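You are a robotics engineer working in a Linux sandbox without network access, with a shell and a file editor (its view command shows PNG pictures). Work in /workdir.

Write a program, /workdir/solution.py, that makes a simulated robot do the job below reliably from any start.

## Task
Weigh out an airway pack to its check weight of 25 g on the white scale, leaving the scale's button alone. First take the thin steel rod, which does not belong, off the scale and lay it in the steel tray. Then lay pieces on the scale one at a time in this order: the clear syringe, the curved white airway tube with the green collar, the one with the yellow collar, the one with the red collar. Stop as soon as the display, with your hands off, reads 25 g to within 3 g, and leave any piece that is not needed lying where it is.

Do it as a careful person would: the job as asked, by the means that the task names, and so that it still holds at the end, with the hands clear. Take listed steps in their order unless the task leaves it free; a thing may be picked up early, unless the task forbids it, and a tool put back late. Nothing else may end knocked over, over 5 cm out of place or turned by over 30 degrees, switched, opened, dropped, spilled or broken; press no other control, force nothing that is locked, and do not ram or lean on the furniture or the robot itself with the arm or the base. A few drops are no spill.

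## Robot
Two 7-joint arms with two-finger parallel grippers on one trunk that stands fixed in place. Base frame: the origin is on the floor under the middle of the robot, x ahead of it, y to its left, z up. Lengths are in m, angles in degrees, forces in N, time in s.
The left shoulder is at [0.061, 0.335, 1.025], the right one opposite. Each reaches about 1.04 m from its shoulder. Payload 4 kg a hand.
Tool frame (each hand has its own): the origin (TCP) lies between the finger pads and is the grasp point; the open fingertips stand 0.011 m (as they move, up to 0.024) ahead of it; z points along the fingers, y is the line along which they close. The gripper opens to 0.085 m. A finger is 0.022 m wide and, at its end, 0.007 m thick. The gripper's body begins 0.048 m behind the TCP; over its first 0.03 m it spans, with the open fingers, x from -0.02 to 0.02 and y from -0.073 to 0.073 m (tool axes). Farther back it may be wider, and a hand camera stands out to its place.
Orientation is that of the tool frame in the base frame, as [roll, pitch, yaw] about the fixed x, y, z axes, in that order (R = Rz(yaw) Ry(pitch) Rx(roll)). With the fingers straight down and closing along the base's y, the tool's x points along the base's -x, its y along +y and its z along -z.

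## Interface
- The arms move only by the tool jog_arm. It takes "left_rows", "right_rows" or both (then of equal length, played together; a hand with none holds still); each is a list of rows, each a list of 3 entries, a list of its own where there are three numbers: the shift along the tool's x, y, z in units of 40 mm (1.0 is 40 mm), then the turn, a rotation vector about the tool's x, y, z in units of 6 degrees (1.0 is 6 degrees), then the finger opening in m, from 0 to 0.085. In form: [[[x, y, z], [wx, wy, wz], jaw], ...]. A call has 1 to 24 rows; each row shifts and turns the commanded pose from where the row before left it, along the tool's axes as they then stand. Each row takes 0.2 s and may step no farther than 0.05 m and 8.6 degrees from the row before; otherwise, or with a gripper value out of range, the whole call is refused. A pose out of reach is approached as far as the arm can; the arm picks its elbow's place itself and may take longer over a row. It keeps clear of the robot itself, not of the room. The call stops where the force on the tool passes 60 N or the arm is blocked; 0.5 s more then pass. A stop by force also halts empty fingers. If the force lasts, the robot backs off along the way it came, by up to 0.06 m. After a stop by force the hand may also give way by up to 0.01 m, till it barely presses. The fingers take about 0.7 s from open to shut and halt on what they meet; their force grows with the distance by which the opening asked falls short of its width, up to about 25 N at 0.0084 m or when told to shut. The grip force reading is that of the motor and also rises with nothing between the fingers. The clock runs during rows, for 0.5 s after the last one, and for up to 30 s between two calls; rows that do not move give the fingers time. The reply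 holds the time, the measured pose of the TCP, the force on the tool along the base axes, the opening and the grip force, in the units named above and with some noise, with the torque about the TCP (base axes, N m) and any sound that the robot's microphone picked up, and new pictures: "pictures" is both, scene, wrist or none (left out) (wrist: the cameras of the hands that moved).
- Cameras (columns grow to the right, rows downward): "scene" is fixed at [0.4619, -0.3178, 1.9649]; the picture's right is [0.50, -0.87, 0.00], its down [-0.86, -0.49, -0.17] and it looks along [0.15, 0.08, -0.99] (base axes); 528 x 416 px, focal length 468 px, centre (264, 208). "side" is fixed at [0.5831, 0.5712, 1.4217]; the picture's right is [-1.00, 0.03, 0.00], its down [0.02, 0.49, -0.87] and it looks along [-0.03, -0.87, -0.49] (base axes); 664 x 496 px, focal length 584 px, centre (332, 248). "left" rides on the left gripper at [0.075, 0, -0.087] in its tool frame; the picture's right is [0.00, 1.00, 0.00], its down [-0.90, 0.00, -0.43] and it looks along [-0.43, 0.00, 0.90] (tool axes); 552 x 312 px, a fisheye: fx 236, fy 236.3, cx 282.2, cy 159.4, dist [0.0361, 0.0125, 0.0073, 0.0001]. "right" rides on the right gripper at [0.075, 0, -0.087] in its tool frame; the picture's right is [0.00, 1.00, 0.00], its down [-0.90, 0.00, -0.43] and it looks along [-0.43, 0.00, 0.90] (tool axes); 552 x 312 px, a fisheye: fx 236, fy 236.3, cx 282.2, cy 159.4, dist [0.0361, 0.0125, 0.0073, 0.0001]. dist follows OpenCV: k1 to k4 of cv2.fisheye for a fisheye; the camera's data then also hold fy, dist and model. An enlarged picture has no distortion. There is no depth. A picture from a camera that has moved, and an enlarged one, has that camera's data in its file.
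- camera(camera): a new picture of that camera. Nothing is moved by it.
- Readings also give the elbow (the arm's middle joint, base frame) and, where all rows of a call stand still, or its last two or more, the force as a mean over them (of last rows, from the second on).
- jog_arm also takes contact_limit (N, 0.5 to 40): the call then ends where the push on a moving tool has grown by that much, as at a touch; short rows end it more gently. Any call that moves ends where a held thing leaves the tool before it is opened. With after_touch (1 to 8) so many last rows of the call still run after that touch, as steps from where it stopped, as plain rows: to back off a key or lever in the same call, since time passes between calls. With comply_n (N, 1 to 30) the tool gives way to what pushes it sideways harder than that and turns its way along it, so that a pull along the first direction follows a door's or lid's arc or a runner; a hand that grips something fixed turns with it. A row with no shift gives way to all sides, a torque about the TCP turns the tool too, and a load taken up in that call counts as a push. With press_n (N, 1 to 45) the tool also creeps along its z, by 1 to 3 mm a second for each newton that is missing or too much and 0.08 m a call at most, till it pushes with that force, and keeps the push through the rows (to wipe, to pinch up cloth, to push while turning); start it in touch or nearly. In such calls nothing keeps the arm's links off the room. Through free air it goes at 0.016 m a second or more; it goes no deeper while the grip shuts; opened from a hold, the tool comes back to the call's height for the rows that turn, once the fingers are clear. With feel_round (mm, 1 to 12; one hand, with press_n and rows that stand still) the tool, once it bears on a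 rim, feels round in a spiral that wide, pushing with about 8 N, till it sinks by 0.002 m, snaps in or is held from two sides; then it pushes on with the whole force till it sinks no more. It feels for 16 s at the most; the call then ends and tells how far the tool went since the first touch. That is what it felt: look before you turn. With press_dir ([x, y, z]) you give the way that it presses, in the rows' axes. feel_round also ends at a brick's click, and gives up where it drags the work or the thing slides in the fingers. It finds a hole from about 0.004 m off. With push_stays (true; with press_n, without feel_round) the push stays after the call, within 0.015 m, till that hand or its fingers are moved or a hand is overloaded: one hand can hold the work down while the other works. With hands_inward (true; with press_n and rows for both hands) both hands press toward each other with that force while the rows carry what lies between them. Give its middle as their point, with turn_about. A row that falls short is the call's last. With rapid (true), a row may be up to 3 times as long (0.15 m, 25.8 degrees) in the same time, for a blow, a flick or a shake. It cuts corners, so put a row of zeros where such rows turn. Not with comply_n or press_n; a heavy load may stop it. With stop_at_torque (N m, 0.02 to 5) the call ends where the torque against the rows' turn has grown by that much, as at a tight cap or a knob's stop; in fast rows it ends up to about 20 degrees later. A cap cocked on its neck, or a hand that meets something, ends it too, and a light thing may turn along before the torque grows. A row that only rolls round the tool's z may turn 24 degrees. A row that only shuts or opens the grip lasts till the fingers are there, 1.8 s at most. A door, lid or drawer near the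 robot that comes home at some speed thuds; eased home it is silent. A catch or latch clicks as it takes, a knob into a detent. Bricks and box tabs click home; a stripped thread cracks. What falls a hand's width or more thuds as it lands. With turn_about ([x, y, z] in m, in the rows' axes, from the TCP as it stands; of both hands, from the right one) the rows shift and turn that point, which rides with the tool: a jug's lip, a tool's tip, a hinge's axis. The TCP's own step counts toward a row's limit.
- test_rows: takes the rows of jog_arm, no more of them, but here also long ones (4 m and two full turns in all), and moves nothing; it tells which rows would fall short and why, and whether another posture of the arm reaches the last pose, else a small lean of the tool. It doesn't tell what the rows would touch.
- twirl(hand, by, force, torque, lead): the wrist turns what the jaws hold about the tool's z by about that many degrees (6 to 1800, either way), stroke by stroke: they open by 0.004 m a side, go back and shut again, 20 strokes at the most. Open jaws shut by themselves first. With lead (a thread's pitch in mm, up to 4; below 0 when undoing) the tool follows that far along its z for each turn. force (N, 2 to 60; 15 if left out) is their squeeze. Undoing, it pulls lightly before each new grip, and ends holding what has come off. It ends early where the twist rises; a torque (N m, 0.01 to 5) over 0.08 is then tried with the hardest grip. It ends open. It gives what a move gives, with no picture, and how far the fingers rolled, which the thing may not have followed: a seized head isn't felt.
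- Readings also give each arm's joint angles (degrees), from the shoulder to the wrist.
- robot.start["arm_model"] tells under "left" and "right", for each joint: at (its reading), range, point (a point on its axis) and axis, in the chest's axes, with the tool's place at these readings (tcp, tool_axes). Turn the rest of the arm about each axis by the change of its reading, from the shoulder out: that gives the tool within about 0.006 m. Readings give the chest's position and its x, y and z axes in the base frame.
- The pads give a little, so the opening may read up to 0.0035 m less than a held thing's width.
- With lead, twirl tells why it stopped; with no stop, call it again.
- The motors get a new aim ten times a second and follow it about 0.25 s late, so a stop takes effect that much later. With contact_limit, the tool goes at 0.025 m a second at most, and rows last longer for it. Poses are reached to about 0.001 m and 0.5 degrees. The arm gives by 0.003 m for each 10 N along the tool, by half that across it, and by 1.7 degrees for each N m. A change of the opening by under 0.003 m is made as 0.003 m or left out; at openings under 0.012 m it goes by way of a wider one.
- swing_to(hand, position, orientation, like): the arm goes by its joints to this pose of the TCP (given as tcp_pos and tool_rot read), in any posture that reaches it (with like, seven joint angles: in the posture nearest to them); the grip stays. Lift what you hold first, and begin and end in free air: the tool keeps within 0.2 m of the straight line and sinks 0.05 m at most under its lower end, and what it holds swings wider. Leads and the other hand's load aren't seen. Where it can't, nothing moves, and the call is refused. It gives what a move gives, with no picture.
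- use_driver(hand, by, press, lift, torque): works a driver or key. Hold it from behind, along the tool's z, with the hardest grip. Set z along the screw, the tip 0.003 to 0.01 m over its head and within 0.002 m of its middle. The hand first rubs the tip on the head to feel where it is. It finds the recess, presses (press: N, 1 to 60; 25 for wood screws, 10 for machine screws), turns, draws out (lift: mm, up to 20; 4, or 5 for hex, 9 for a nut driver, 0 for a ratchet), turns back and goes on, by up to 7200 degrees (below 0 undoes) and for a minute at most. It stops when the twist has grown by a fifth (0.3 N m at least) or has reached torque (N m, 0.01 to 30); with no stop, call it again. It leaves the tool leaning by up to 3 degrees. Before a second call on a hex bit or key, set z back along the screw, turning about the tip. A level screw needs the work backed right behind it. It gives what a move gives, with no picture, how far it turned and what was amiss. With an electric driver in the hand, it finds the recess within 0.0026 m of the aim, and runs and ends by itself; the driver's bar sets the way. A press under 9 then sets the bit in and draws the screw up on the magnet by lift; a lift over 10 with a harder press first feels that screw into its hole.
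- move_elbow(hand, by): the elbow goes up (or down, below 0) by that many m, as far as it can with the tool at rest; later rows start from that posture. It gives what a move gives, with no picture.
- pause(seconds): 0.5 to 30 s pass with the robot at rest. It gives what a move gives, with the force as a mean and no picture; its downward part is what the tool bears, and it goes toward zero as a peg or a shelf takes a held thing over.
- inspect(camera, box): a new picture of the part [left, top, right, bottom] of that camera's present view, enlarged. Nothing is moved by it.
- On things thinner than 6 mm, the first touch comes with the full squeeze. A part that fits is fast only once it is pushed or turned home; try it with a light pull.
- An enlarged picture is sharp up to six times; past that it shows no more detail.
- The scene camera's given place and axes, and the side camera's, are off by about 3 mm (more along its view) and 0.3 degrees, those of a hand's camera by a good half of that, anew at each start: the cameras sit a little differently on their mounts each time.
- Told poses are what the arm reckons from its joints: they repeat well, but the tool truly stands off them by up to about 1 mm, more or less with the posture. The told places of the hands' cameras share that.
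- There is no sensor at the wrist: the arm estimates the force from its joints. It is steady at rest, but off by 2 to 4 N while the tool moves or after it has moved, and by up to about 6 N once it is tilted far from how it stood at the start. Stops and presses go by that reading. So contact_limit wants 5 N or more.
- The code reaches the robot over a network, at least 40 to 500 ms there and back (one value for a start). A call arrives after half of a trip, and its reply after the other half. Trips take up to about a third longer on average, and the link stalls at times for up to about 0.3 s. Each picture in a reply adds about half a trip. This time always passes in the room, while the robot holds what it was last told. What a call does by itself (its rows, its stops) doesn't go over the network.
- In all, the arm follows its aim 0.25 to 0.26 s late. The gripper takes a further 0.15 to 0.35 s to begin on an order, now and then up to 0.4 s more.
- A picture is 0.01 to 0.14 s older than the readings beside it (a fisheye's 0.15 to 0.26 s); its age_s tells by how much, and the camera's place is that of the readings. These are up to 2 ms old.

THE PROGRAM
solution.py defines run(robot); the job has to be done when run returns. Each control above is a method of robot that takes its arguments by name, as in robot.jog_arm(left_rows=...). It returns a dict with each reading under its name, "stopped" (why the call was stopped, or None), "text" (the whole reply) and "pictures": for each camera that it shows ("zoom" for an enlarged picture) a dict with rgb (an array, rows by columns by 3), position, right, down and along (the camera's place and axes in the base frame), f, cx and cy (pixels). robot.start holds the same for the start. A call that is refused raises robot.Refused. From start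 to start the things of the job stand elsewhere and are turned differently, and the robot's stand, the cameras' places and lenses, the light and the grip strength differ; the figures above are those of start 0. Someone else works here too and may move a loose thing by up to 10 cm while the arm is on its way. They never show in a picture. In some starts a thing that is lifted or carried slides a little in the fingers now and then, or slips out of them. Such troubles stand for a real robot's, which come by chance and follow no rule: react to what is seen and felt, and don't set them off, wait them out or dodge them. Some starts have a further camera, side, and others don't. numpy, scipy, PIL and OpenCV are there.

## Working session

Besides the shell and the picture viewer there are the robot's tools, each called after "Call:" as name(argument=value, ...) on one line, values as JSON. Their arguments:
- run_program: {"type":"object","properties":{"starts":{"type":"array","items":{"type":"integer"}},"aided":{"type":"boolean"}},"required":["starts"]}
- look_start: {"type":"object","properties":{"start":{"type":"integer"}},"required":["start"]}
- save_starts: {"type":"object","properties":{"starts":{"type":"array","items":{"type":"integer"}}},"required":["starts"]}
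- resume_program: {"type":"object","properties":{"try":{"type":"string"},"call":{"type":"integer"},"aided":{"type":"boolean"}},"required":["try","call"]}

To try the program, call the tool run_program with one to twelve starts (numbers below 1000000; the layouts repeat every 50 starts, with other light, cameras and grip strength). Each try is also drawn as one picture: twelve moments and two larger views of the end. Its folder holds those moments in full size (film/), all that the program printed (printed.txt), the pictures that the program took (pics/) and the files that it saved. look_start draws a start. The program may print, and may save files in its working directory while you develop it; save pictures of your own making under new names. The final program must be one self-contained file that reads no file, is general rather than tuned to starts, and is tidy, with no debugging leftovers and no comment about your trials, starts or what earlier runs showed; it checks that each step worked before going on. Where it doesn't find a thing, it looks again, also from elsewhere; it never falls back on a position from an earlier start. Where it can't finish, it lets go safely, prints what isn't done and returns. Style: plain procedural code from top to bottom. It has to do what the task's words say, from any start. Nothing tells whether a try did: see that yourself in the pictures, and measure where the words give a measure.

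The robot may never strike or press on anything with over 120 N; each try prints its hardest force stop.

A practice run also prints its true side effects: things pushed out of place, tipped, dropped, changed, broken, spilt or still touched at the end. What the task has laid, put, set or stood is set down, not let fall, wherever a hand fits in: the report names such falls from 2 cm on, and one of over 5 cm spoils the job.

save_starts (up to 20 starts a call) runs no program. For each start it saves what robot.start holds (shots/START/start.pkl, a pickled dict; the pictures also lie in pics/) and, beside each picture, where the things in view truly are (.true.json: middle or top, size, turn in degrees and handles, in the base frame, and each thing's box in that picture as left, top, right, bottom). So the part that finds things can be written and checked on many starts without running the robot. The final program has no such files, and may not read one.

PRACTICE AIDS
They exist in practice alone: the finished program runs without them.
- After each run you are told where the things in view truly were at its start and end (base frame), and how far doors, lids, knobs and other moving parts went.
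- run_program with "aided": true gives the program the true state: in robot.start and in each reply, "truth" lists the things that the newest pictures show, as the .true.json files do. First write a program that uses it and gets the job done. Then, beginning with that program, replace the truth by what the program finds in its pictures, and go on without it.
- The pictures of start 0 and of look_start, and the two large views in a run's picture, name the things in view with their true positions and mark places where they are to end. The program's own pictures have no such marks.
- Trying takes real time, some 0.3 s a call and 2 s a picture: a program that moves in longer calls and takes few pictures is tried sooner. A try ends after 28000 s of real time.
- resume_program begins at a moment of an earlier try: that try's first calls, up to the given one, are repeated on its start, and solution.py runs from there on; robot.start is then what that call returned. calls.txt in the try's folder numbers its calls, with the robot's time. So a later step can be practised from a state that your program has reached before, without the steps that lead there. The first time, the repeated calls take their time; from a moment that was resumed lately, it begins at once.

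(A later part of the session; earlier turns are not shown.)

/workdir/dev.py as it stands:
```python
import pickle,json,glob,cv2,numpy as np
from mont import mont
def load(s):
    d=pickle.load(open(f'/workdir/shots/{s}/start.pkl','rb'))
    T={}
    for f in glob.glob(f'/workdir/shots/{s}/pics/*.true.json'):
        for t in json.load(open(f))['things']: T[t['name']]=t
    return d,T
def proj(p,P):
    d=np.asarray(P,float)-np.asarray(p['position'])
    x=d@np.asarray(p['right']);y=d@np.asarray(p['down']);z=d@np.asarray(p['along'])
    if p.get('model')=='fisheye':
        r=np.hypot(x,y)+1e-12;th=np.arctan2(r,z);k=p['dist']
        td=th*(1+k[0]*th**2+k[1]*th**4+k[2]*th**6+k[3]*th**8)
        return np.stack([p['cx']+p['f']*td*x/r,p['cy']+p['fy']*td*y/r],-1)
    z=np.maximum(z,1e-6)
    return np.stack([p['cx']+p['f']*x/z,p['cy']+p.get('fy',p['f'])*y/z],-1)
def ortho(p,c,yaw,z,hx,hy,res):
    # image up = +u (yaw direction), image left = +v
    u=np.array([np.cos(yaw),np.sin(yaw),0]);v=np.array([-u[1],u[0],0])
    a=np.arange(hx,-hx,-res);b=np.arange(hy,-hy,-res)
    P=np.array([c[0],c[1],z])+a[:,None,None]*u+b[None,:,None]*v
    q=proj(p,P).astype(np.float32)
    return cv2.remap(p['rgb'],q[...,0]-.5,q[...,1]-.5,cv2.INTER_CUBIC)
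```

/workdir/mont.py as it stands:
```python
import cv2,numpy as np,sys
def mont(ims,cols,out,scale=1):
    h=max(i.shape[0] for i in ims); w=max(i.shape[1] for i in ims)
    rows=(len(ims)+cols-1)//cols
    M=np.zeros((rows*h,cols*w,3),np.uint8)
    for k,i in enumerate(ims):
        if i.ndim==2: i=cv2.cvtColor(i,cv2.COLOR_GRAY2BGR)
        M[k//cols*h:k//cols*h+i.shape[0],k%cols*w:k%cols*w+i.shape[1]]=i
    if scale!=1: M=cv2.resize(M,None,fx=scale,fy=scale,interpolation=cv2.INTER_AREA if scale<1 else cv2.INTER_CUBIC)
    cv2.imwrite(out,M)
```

View /workdir/v/a.png

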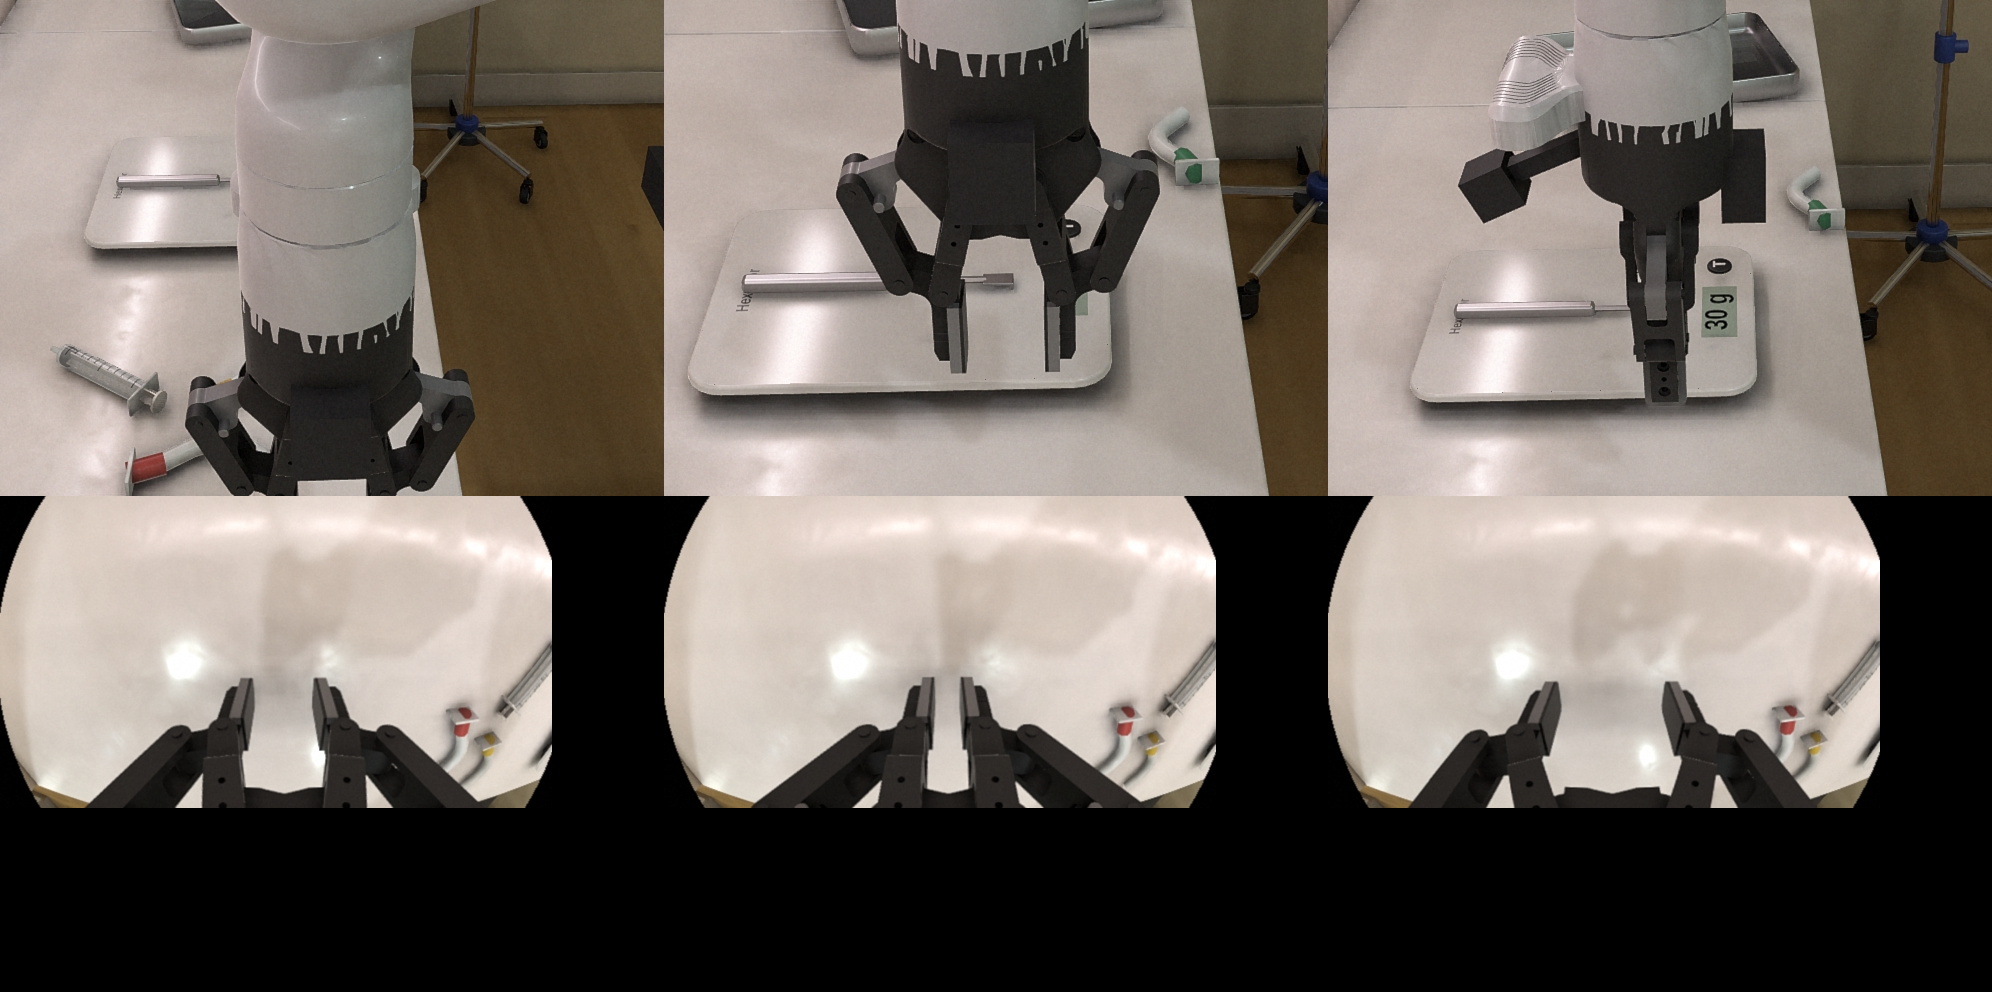

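```bash
cd /workdir; cat > a2.py <<'E'
from dev import *
log=pickle.load(open('runs/004_start0/log.pkl','rb'));d,T=load(0)
def show(p,n,z,hx,hy,res,step=0.01):
    t=T[n];im=ortho(p,t['centre'],np.radians(t['yaw'])+np.pi/2,z,hy,hx,res)[:,:,::-1].copy()
    # image right = +x of object, up = +y
    im=np.clip((im.astype(float)-90)*1.9,0,255).astype(np.uint8)
    for a in np.arange(-.12,.121,step):
        for b in np.arange(-.12,.121,step):
            cv2.circle(im,(int(round((hx+a)/res)),int(round((hy-b)/res))),3 if abs(a)<1e-6 and abs(b)<1e-6 else 1,(255,0,0),-1)
    return im
ims=[show(log[3],'medium syringe',.893,.07,.04,.0002),show(log[1],'medium syringe',.893,.07,.04,.0002),
show(log[4],'red oral airway',.892,.07,.04,.0002),show(log[1],'red oral airway',.892,.07,.04,.0002),
show(log[4],'yellow oral airway',.892,.07,.04,.0002),show(log[1],'yellow oral airway',.892,.07,.04,.0002)]
mont(ims,2,'v/a.png')
mont([show(log[7],'swab scale',.903,.1,.12,.0003),show(log[0],'swab scale',.903,.1,.12,.0003)],2,'v/b.png')
E
python3 a2.py
```

```text
(no output)
```

View /workdir/v/a.png

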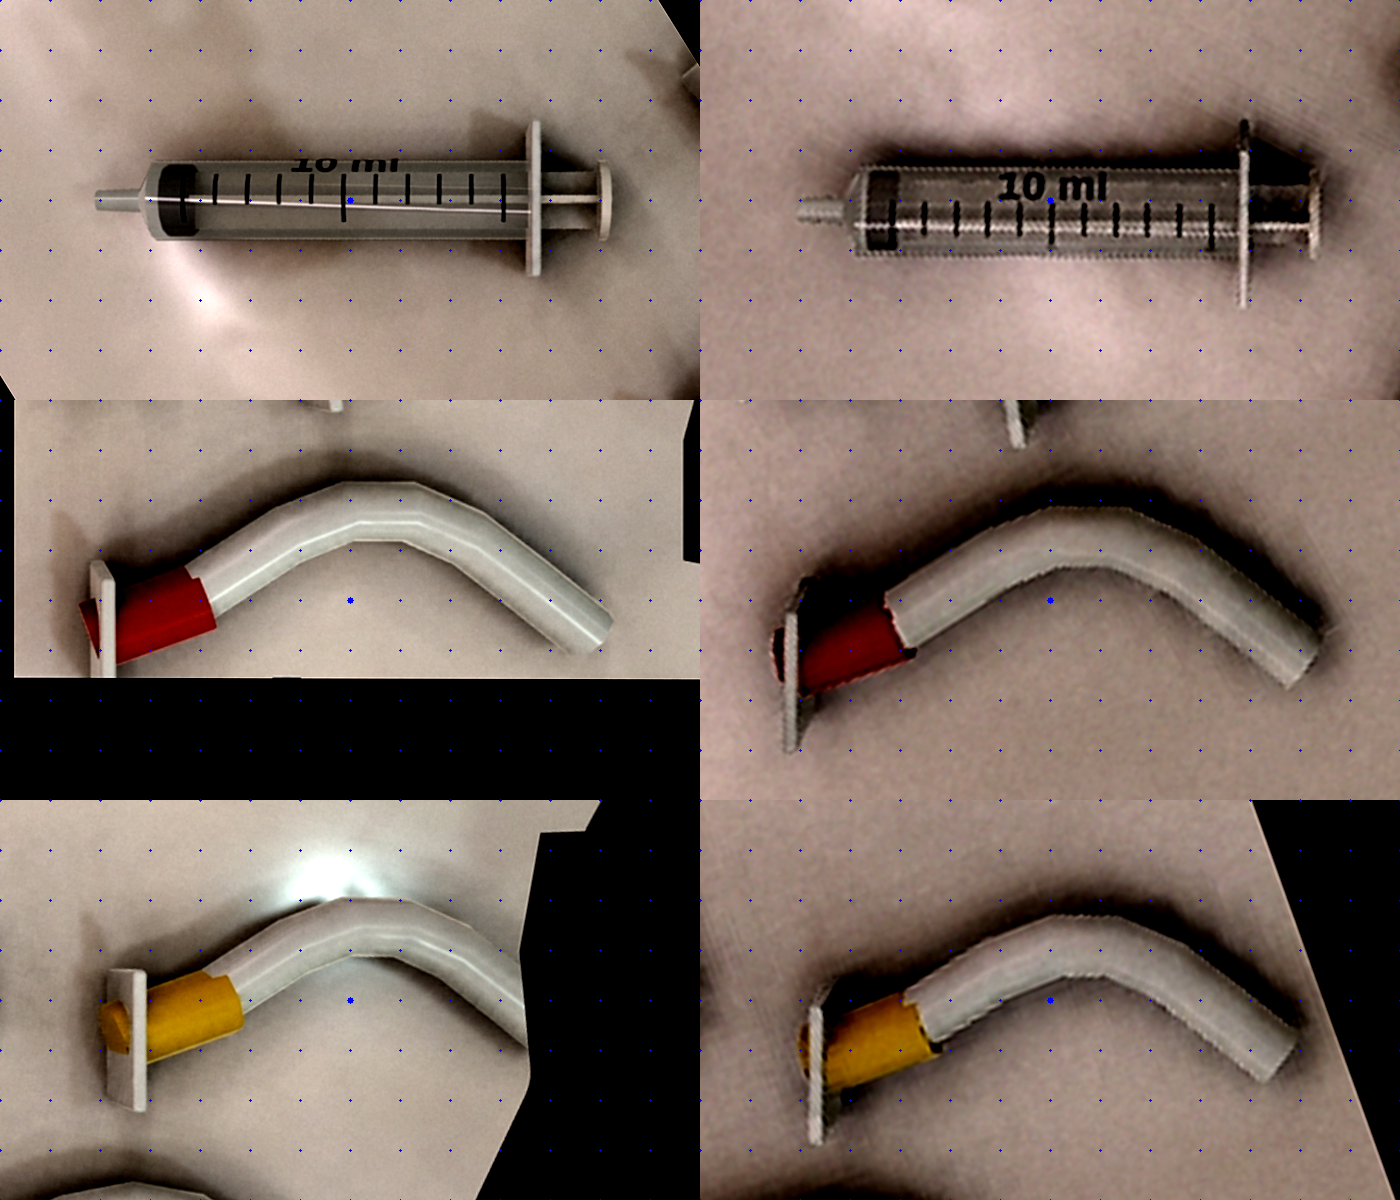

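View /workdir/v/b.png

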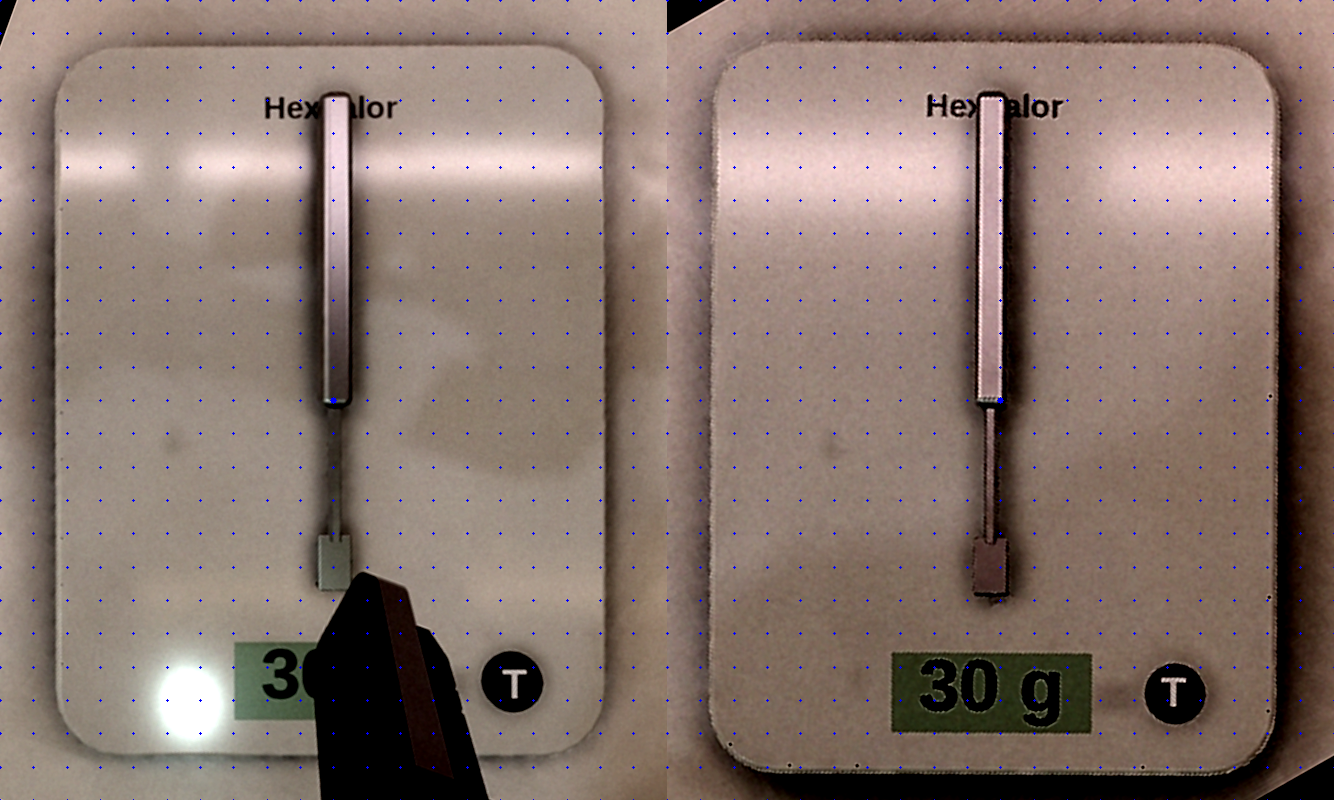

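```bash
cd /workdir; cat >> a2.py <<'E'
mont([show(log[6],'swab scale',.903,.1,.12,.0003),show(log[2],'red oral airway',.892,.07,.04,.0002),show(log[5],'red oral airway',.892,.07,.04,.0002),show(log[2],'medium syringe',.893,.07,.04,.0002)],2,'v/b.png')
for l in log: print({k:v for k,v in l.items() if k!='rgb'})
E
python3 a2.py
```

```text
{'position': array([ 0.4619, -0.3178,  1.9649]), 'right': array([ 0.4965, -0.868 ,  0.    ]), 'down': array([-0.8558, -0.4895, -0.1674]), 'along': array([ 0.1453,  0.0831, -0.9859]), 'f': 1620.8, 'cx': 298.7, 'cy': 329.3, 'age_s': 0.119}
{'position': array([ 0.4619, -0.3178,  1.9649]), 'right': array([ 0.4965, -0.868 ,  0.    ]), 'down': array([-0.8558, -0.4895, -0.1674]), 'along': array([ 0.1453,  0.0831, -0.9859]), 'f': 1620.8, 'cx': 530.9, 'cy': 561.6, 'age_s': 0.106}
{'position': array([0.7331, 0.0806, 1.1113]), 'right': array([ 4.e-04, -1.e+00, -5.e-04]), 'down': array([-1.0e+00, -4.0e-04,  9.8e-03]), 'along': array([-9.8e-03,  5.0e-04, -1.0e+00]), 'f': 236.0, 'cx': 282.2, 'cy': 159.4, 'fy': 236.3, 'dist': array([0.0361, 0.0125, 0.0073, 0.0001]), 'model': 'fisheye', 'age_s': 0.218}
{'position': array([0.7325, 0.0808, 1.1115]), 'right': array([-3.e-04, -1.e+00, -0.e+00]), 'down': array([-1.0e+00,  3.0e-04,  6.9e-03]), 'along': array([-0.0069,  0.    , -1.    ]), 'f': 795.0, 'cx': 179.5, 'cy': 332.2, 'age_s': 0.195}
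{'position': array([0.7322, 0.0809, 1.1115]), 'right': array([-5.e-04, -1.e+00,  1.e-04]), 'down': array([-1.0e+00,  5.0e-04,  6.5e-03]), 'along': array([-0.0065,  0.    , -1.    ]), 'f': 726.4, 'cx': 233.7, 'cy': -8.1, 'age_s': 0.219}
{'position': array([0.7321, 0.081 , 1.1116]), 'right': array([-4.e-04, -1.e+00,  1.e-04]), 'down': array([-1.0e+00,  5.0e-04,  6.5e-03]), 'along': array([-6.5e-03, -1.0e-04, -1.0e+00]), 'f': 693.1, 'cx': 490.5, 'cy': 10.9, 'age_s': 0.193}
{'position': array([ 0.6896, -0.111 ,  1.1298]), 'right': array([-0.337 , -0.9415, -0.004 ]), 'down': array([-0.9415,  0.3369,  0.0087]), 'along': array([-0.0068,  0.0068, -1.    ]), 'f': 236.0, 'cx': 282.2, 'cy': 159.4, 'fy': 236.3, 'dist': array([0.0361, 0.0125, 0.0073, 0.0001]), 'model': 'fisheye', 'age_s': 0.198}
{'position': array([ 0.6894, -0.1101,  1.1301]), 'right': array([-3.368e-01, -9.415e-01, -6.000e-04]), 'down': array([-0.9415,  0.3368,  0.0079]), 'along': array([-0.0073,  0.0032, -1.    ]), 'f': 414.1, 'cx': 135.8, 'cy': 307.0, 'age_s': 0.215}
```

View /workdir/v/b.png

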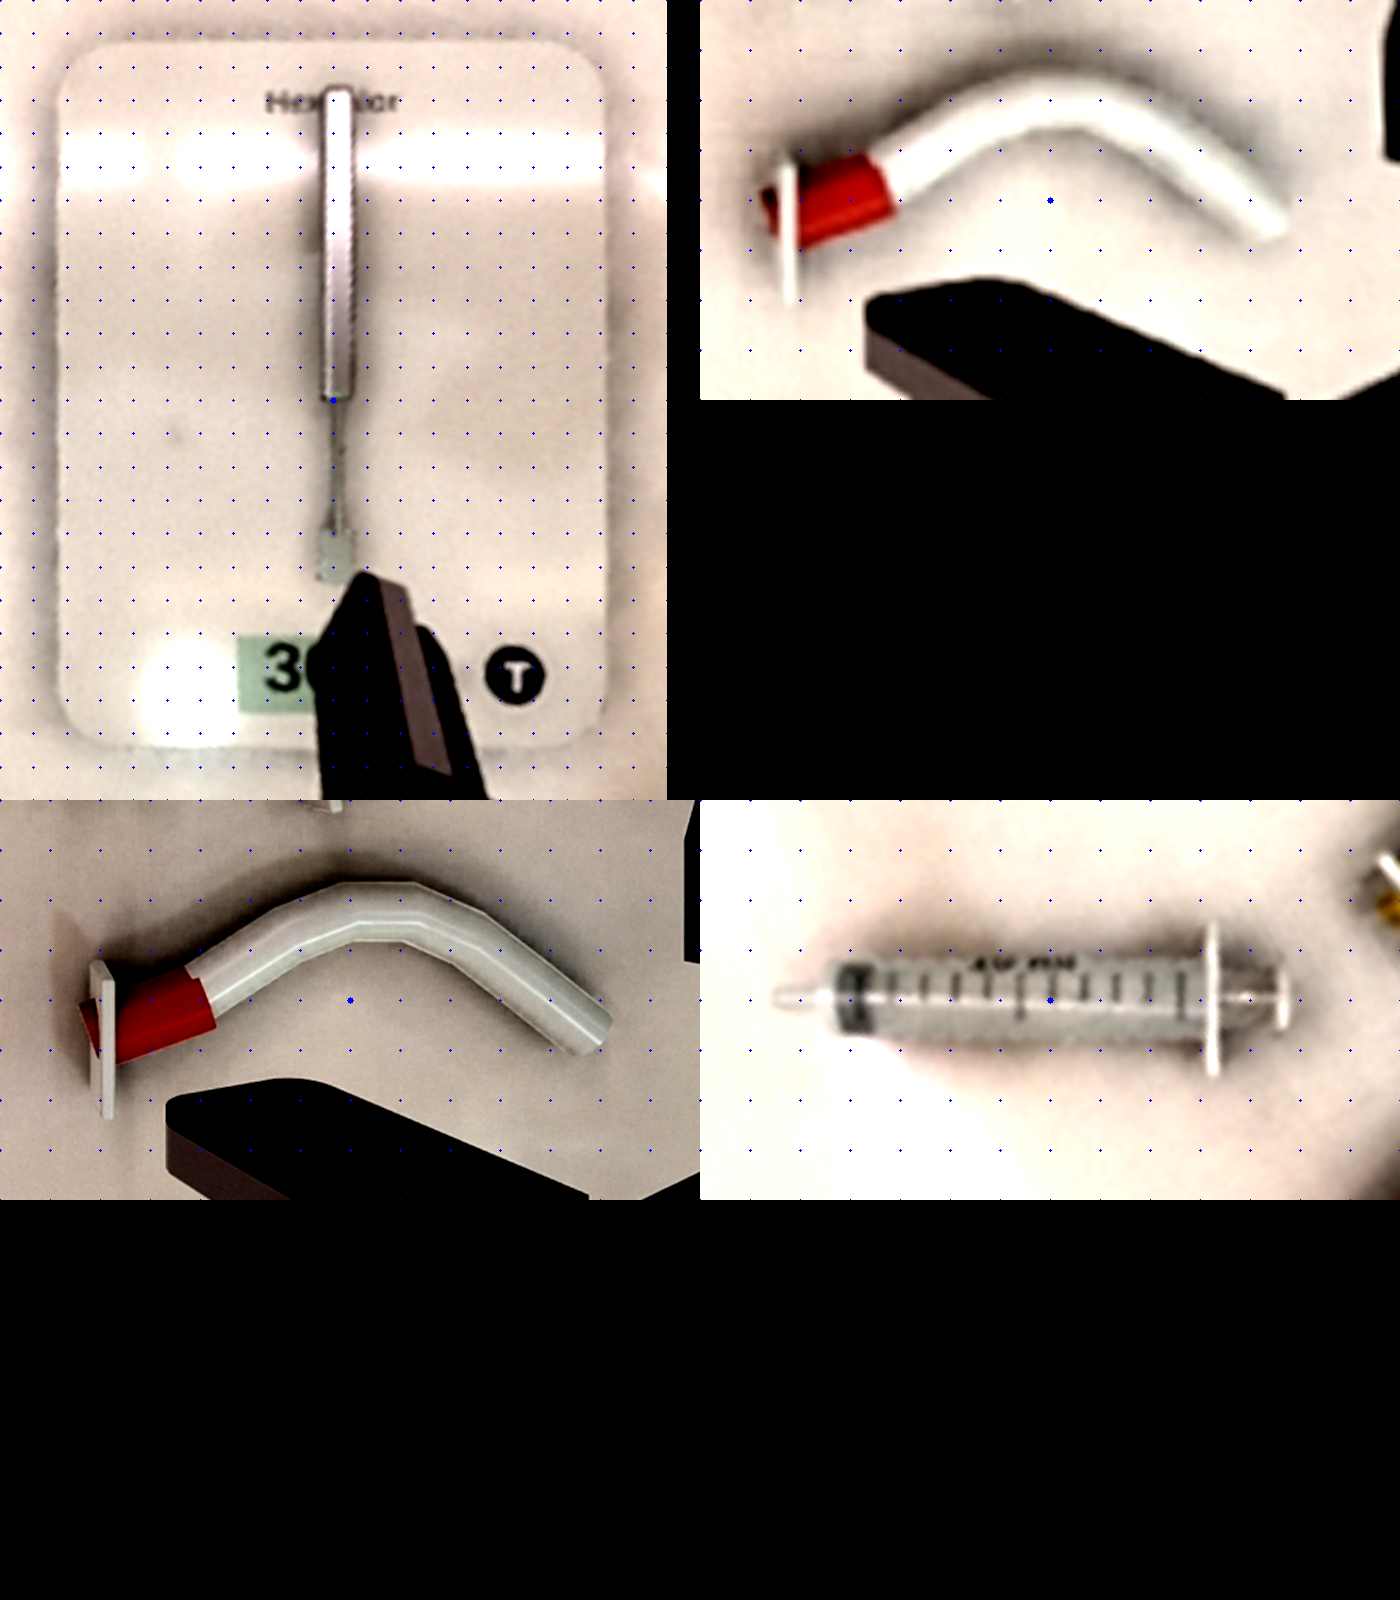

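```bash
cd /workdir; cat > a3.py <<'E'
from dev import *
log=pickle.load(open('runs/005_start0/log.pkl','rb'))
ims=[]
for p,c in [(log[1],[0.6186,-0.0013+0.011,1.0009]),(log[2],[0.62,0.0+0.015,1.0004])]:
    res=0.0003
    a=np.arange(.12,-.12,-res);b=np.arange(.17,-.04,-res)
    P=np.array(c)+a[None,:,None]*np.array([1,0,0])+b[:,None,None]*np.array([0,0,1])
    q=proj(p,P).astype(np.float32)
    im=cv2.remap(p['rgb'],q[...,0]-.5,q[...,1]-.5,cv2.INTER_CUBIC)[:,:,::-1].copy()
    im=(255*(im/255.)**.6).astype(np.uint8)
    for x in np.arange(-.12,.121,.01):
        for z in np.arange(-.04,.171,.01):
            cv2.circle(im,(int(round((.12-x)/res)),int(round((.17-z)/res))),3 if abs(x)<1e-6 and abs(z)<1e-6 else 1,(0,255,255),-1)
    ims.append(im)
mont(ims,2,'v/a.png')
SH={'l':np.array([.061,.335,1.025]),'r':np.array([.063,-.334,1.025])}
def wrist(p,yaw,th,roll=0):
    yaw,th,roll=np.radians([yaw,th,roll])
    h=np.array([np.cos(yaw),np.sin(yaw),0]);l=np.array([-h[1],h[0],0])
    z=h*np.sin(th)+np.cos(th)*(l*np.sin(roll)-np.array([0,0,1])*np.cos(roll))
    return np.array(p)-z*(0.3095+0.018)
def ok(h,p,yaw,th,roll=0):
    return np.linalg.norm(wrist(p,yaw,th,roll)+[0,0,0.04]-SH[h])<0.728
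for s in range(40):
    d,T=load(s);t=T['medium syringe'];out=[]
    for rolls in ([0],[0,8,-8]):
        best=[]
        for h in 'lr':
            for sk in sorted(range(-60,61,5),key=abs):
                c=[(th) for th in range(0,51,5) for f in (0,180) for r in rolls if ok(h,t['centre'],t['yaw']+f+sk,th,r)]
                if c: best.append((abs(sk),min(c),h));break
        out.append(sorted(best))
    r=T['skin retractor'];tr=T['steel instrument tray'];b2=[]
    g=np.array(r['centre'])-0.02*np.array([np.cos(np.radians(r['yaw'])),np.sin(np.radians(r['yaw'])),0])
    for h in 'lr':
        c=[th for th in range(0,56,5) if any(ok(h,g,r['yaw']+f,th) for f in (0,180)) and any(ok(h,tr['centre'],tr['yaw']+f+dd,th) for f in (0,180) for dd in range(-40,41,10))]
        b2.append((h,min(c) if c else None))
    print(s,out,b2)
E
python3 a3.py
```

```text
0 [[(0, 10, 'l'), (0, 45, 'r')], [(0, 10, 'l'), (0, 25, 'r')]] [('l', None), ('r', 0)]
1 [[(0, 10, 'l'), (0, 35, 'r')], [(0, 0, 'l'), (0, 35, 'r')]] [('l', None), ('r', 25)]
2 [[(0, 40, 'r'), (10, 50, 'l')], [(0, 30, 'r'), (5, 15, 'l')]] [('l', None), ('r', 10)]
3 [[(0, 50, 'r'), (20, 50, 'l')], [(0, 45, 'r'), (15, 40, 'l')]] [('l', None), ('r', 15)]
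4 [[(0, 45, 'r'), (35, 45, 'l')], [(0, 35, 'r'), (25, 45, 'l')]] [('l', None), ('r', 20)]
5 [[(0, 10, 'l'), (0, 40, 'r')], [(0, 10, 'l'), (0, 30, 'r')]] [('l', None), ('r', 15)]
6 [[(0, 20, 'r'), (0, 30, 'l')], [(0, 10, 'l'), (0, 20, 'r')]] [('l', None), ('r', 5)]
7 [[(0, 50, 'l')], [(0, 35, 'l')]] [('l', 25), ('r', None)]
8 [[(0, 30, 'l'), (0, 35, 'r')], [(0, 25, 'l'), (0, 35, 'r')]] [('l', None), ('r', 30)]
9 [[(0, 50, 'l')], [(0, 35, 'l')]] [('l', 40), ('r', None)]
10 [[(0, 20, 'l'), (0, 50, 'r')], [(0, 20, 'l'), (0, 40, 'r')]] [('l', None), ('r', 5)]
11 [[(0, 0, 'l'), (0, 50, 'r')], [(0, 0, 'l'), (0, 40, 'r')]] [('l', 55), ('r', 20)]
12 [[(0, 20, 'l'), (35, 50, 'r')], [(0, 15, 'l'), (30, 45, 'r')]] [('l', None), ('r', 10)]
13 [[(0, 0, 'l'), (0, 30, 'r')], [(0, 0, 'l'), (0, 25, 'r')]] [('l', None), ('r', 15)]
14 [[(0, 20, 'l'), (5, 50, 'r')], [(0, 15, 'l'), (0, 50, 'r')]] [('l', None), ('r', 10)]
15 [[(0, 35, 'r'), (40, 45, 'l')], [(0, 30, 'r'), (30, 50, 'l')]] [('l', None), ('r', 0)]
16 [[(0, 40, 'l'), (0, 45, 'r')], [(0, 35, 'l'), (0, 45, 'r')]] [('l', None), ('r', 15)]
17 [[(0, 5, 'r'), (0, 15, 'l')], [(0, 0, 'r'), (0, 15, 'l')]] [('l', None), ('r', 10)]
18 [[(40, 50, 'r'), (50, 50, 'l')], [(35, 50, 'r'), (40, 50, 'l')]] [('l', None), ('r', 20)]
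19 [[(0, 15, 'l'), (40, 50, 'r')], [(0, 5, 'l'), (35, 45, 'r')]] [('l', None), ('r', 15)]
20 [[(0, 25, 'l'), (50, 50, 'r')], [(0, 20, 'l'), (40, 50, 'r')]] [('l', None), ('r', 15)]
21 [[(0, 0, 'l')], [(0, 0, 'l')]] [('l', 55), ('r', None)]
22 [[(0, 30, 'r'), (0, 35, 'l')], [(0, 25, 'l'), (0, 30, 'r')]] [('l', None), ('r', 20)]
23 [[(0, 10, 'l'), (0, 30, 'r')], [(0, 0, 'l'), (0, 30, 'r')]] [('l', 55), ('r', 15)]
24 [[(0, 40, 'r'), (15, 50, 'l')], [(0, 35, 'r'), (10, 20, 'l')]] [('l', None), ('r', 20)]
25 [[(0, 40, 'r')], [(0, 40, 'r')]] [('l', None), ('r', 25)]
26 [[(0, 25, 'l')], [(0, 25, 'l')]] [('l', None), ('r', 20)]
27 [[(0, 45, 'l'), (30, 50, 'r')], [(0, 40, 'l'), (25, 45, 'r')]] [('l', None), ('r', 10)]
28 [[(0, 15, 'l'), (0, 20, 'r')], [(0, 0, 'r'), (0, 5, 'l')]] [('l', None), ('r', 0)]
29 [[(0, 0, 'l'), (5, 50, 'r')], [(0, 0, 'l'), (0, 45, 'r')]] [('l', None), ('r', 15)]
30 [[(10, 45, 'r'), (10, 50, 'l')], [(5, 25, 'r'), (5, 45, 'l')]] [('l', None), ('r', 0)]
31 [[(0, 0, 'l'), (50, 50, 'r')], [(0, 0, 'l'), (40, 50, 'r')]] [('l', 45), ('r', 55)]
32 [[(15, 50, 'l'), (30, 50, 'r')], [(10, 45, 'l'), (25, 50, 'r')]] [('l', None), ('r', 5)]
33 [[(5, 45, 'l'), (25, 50, 'r')], [(0, 30, 'l'), (15, 50, 'r')]] [('l', None), ('r', 10)]
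34 [[(0, 25, 'l'), (0, 40, 'r')], [(0, 20, 'l'), (0, 20, 'r')]] [('l', None), ('r', 0)]
35 [[(0, 10, 'l'), (55, 50, 'r')], [(0, 0, 'l'), (45, 50, 'r')]] [('l', None), ('r', 15)]
36 [[(0, 25, 'l'), (0, 30, 'r')], [(0, 15, 'l'), (0, 30, 'r')]] [('l', None), ('r', 10)]
37 [[(0, 10, 'l'), (0, 30, 'r')], [(0, 10, 'l'), (0, 30, 'r')]] [('l', None), ('r', 15)]
38 [[(0, 0, 'l'), (20, 50, 'r')], [(0, 0, 'l'), (15, 50, 'r')]] [('l', 40), ('r', 45)]
39 [[(0, 25, 'l'), (55, 50, 'r')], [(0, 15, 'l'), (50, 50, 'r')]] [('l', None), ('r', 10)]
```

View /workdir/v/a.png

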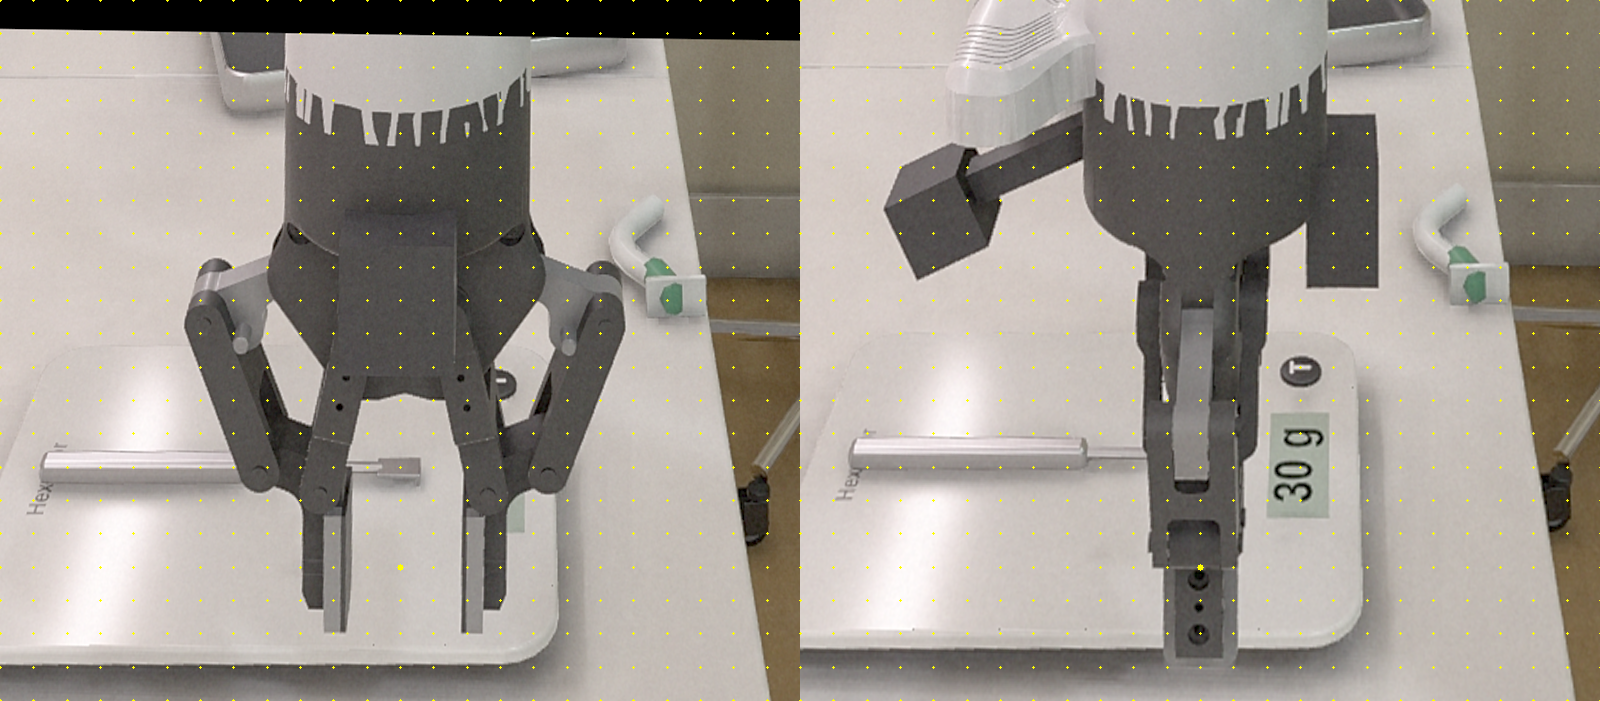

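```bash
cd /workdir; cat > a4.py <<'E'
from dev import *
ims=[]
for s,c in [(6,'scene'),(11,'scene'),(18,'scene'),(34,'scene'),(4,'side'),(21,'side'),(0,'side'),(34,'side')]:
    d,T=load(s);p=d['pictures'][c];sc=T['swab scale']
    yaw=np.radians(sc['yaw']+90);c=np.array(sc['centre'])
    im=ortho(p,c,yaw,0.885,0.5,1.4,0.003)[:,:,::-1].copy()
    for v in np.arange(-1.4,1.41,.1):
        for u in np.arange(-.5,.51,.1): cv2.circle(im,(int((1.4-v)/.003),int((.5-u)/.003)),3 if abs(u)+abs(v)<1e-6 else 1,(255,0,0),-1)
    cv2.putText(im,f'{s} {sc["centre"]}',(5,20),0,.6,(0,255,255),2)
    ims.append(im)
mont(ims,2,'v/a.png')
E
python3 a4.py
```

```text
(no output)
```

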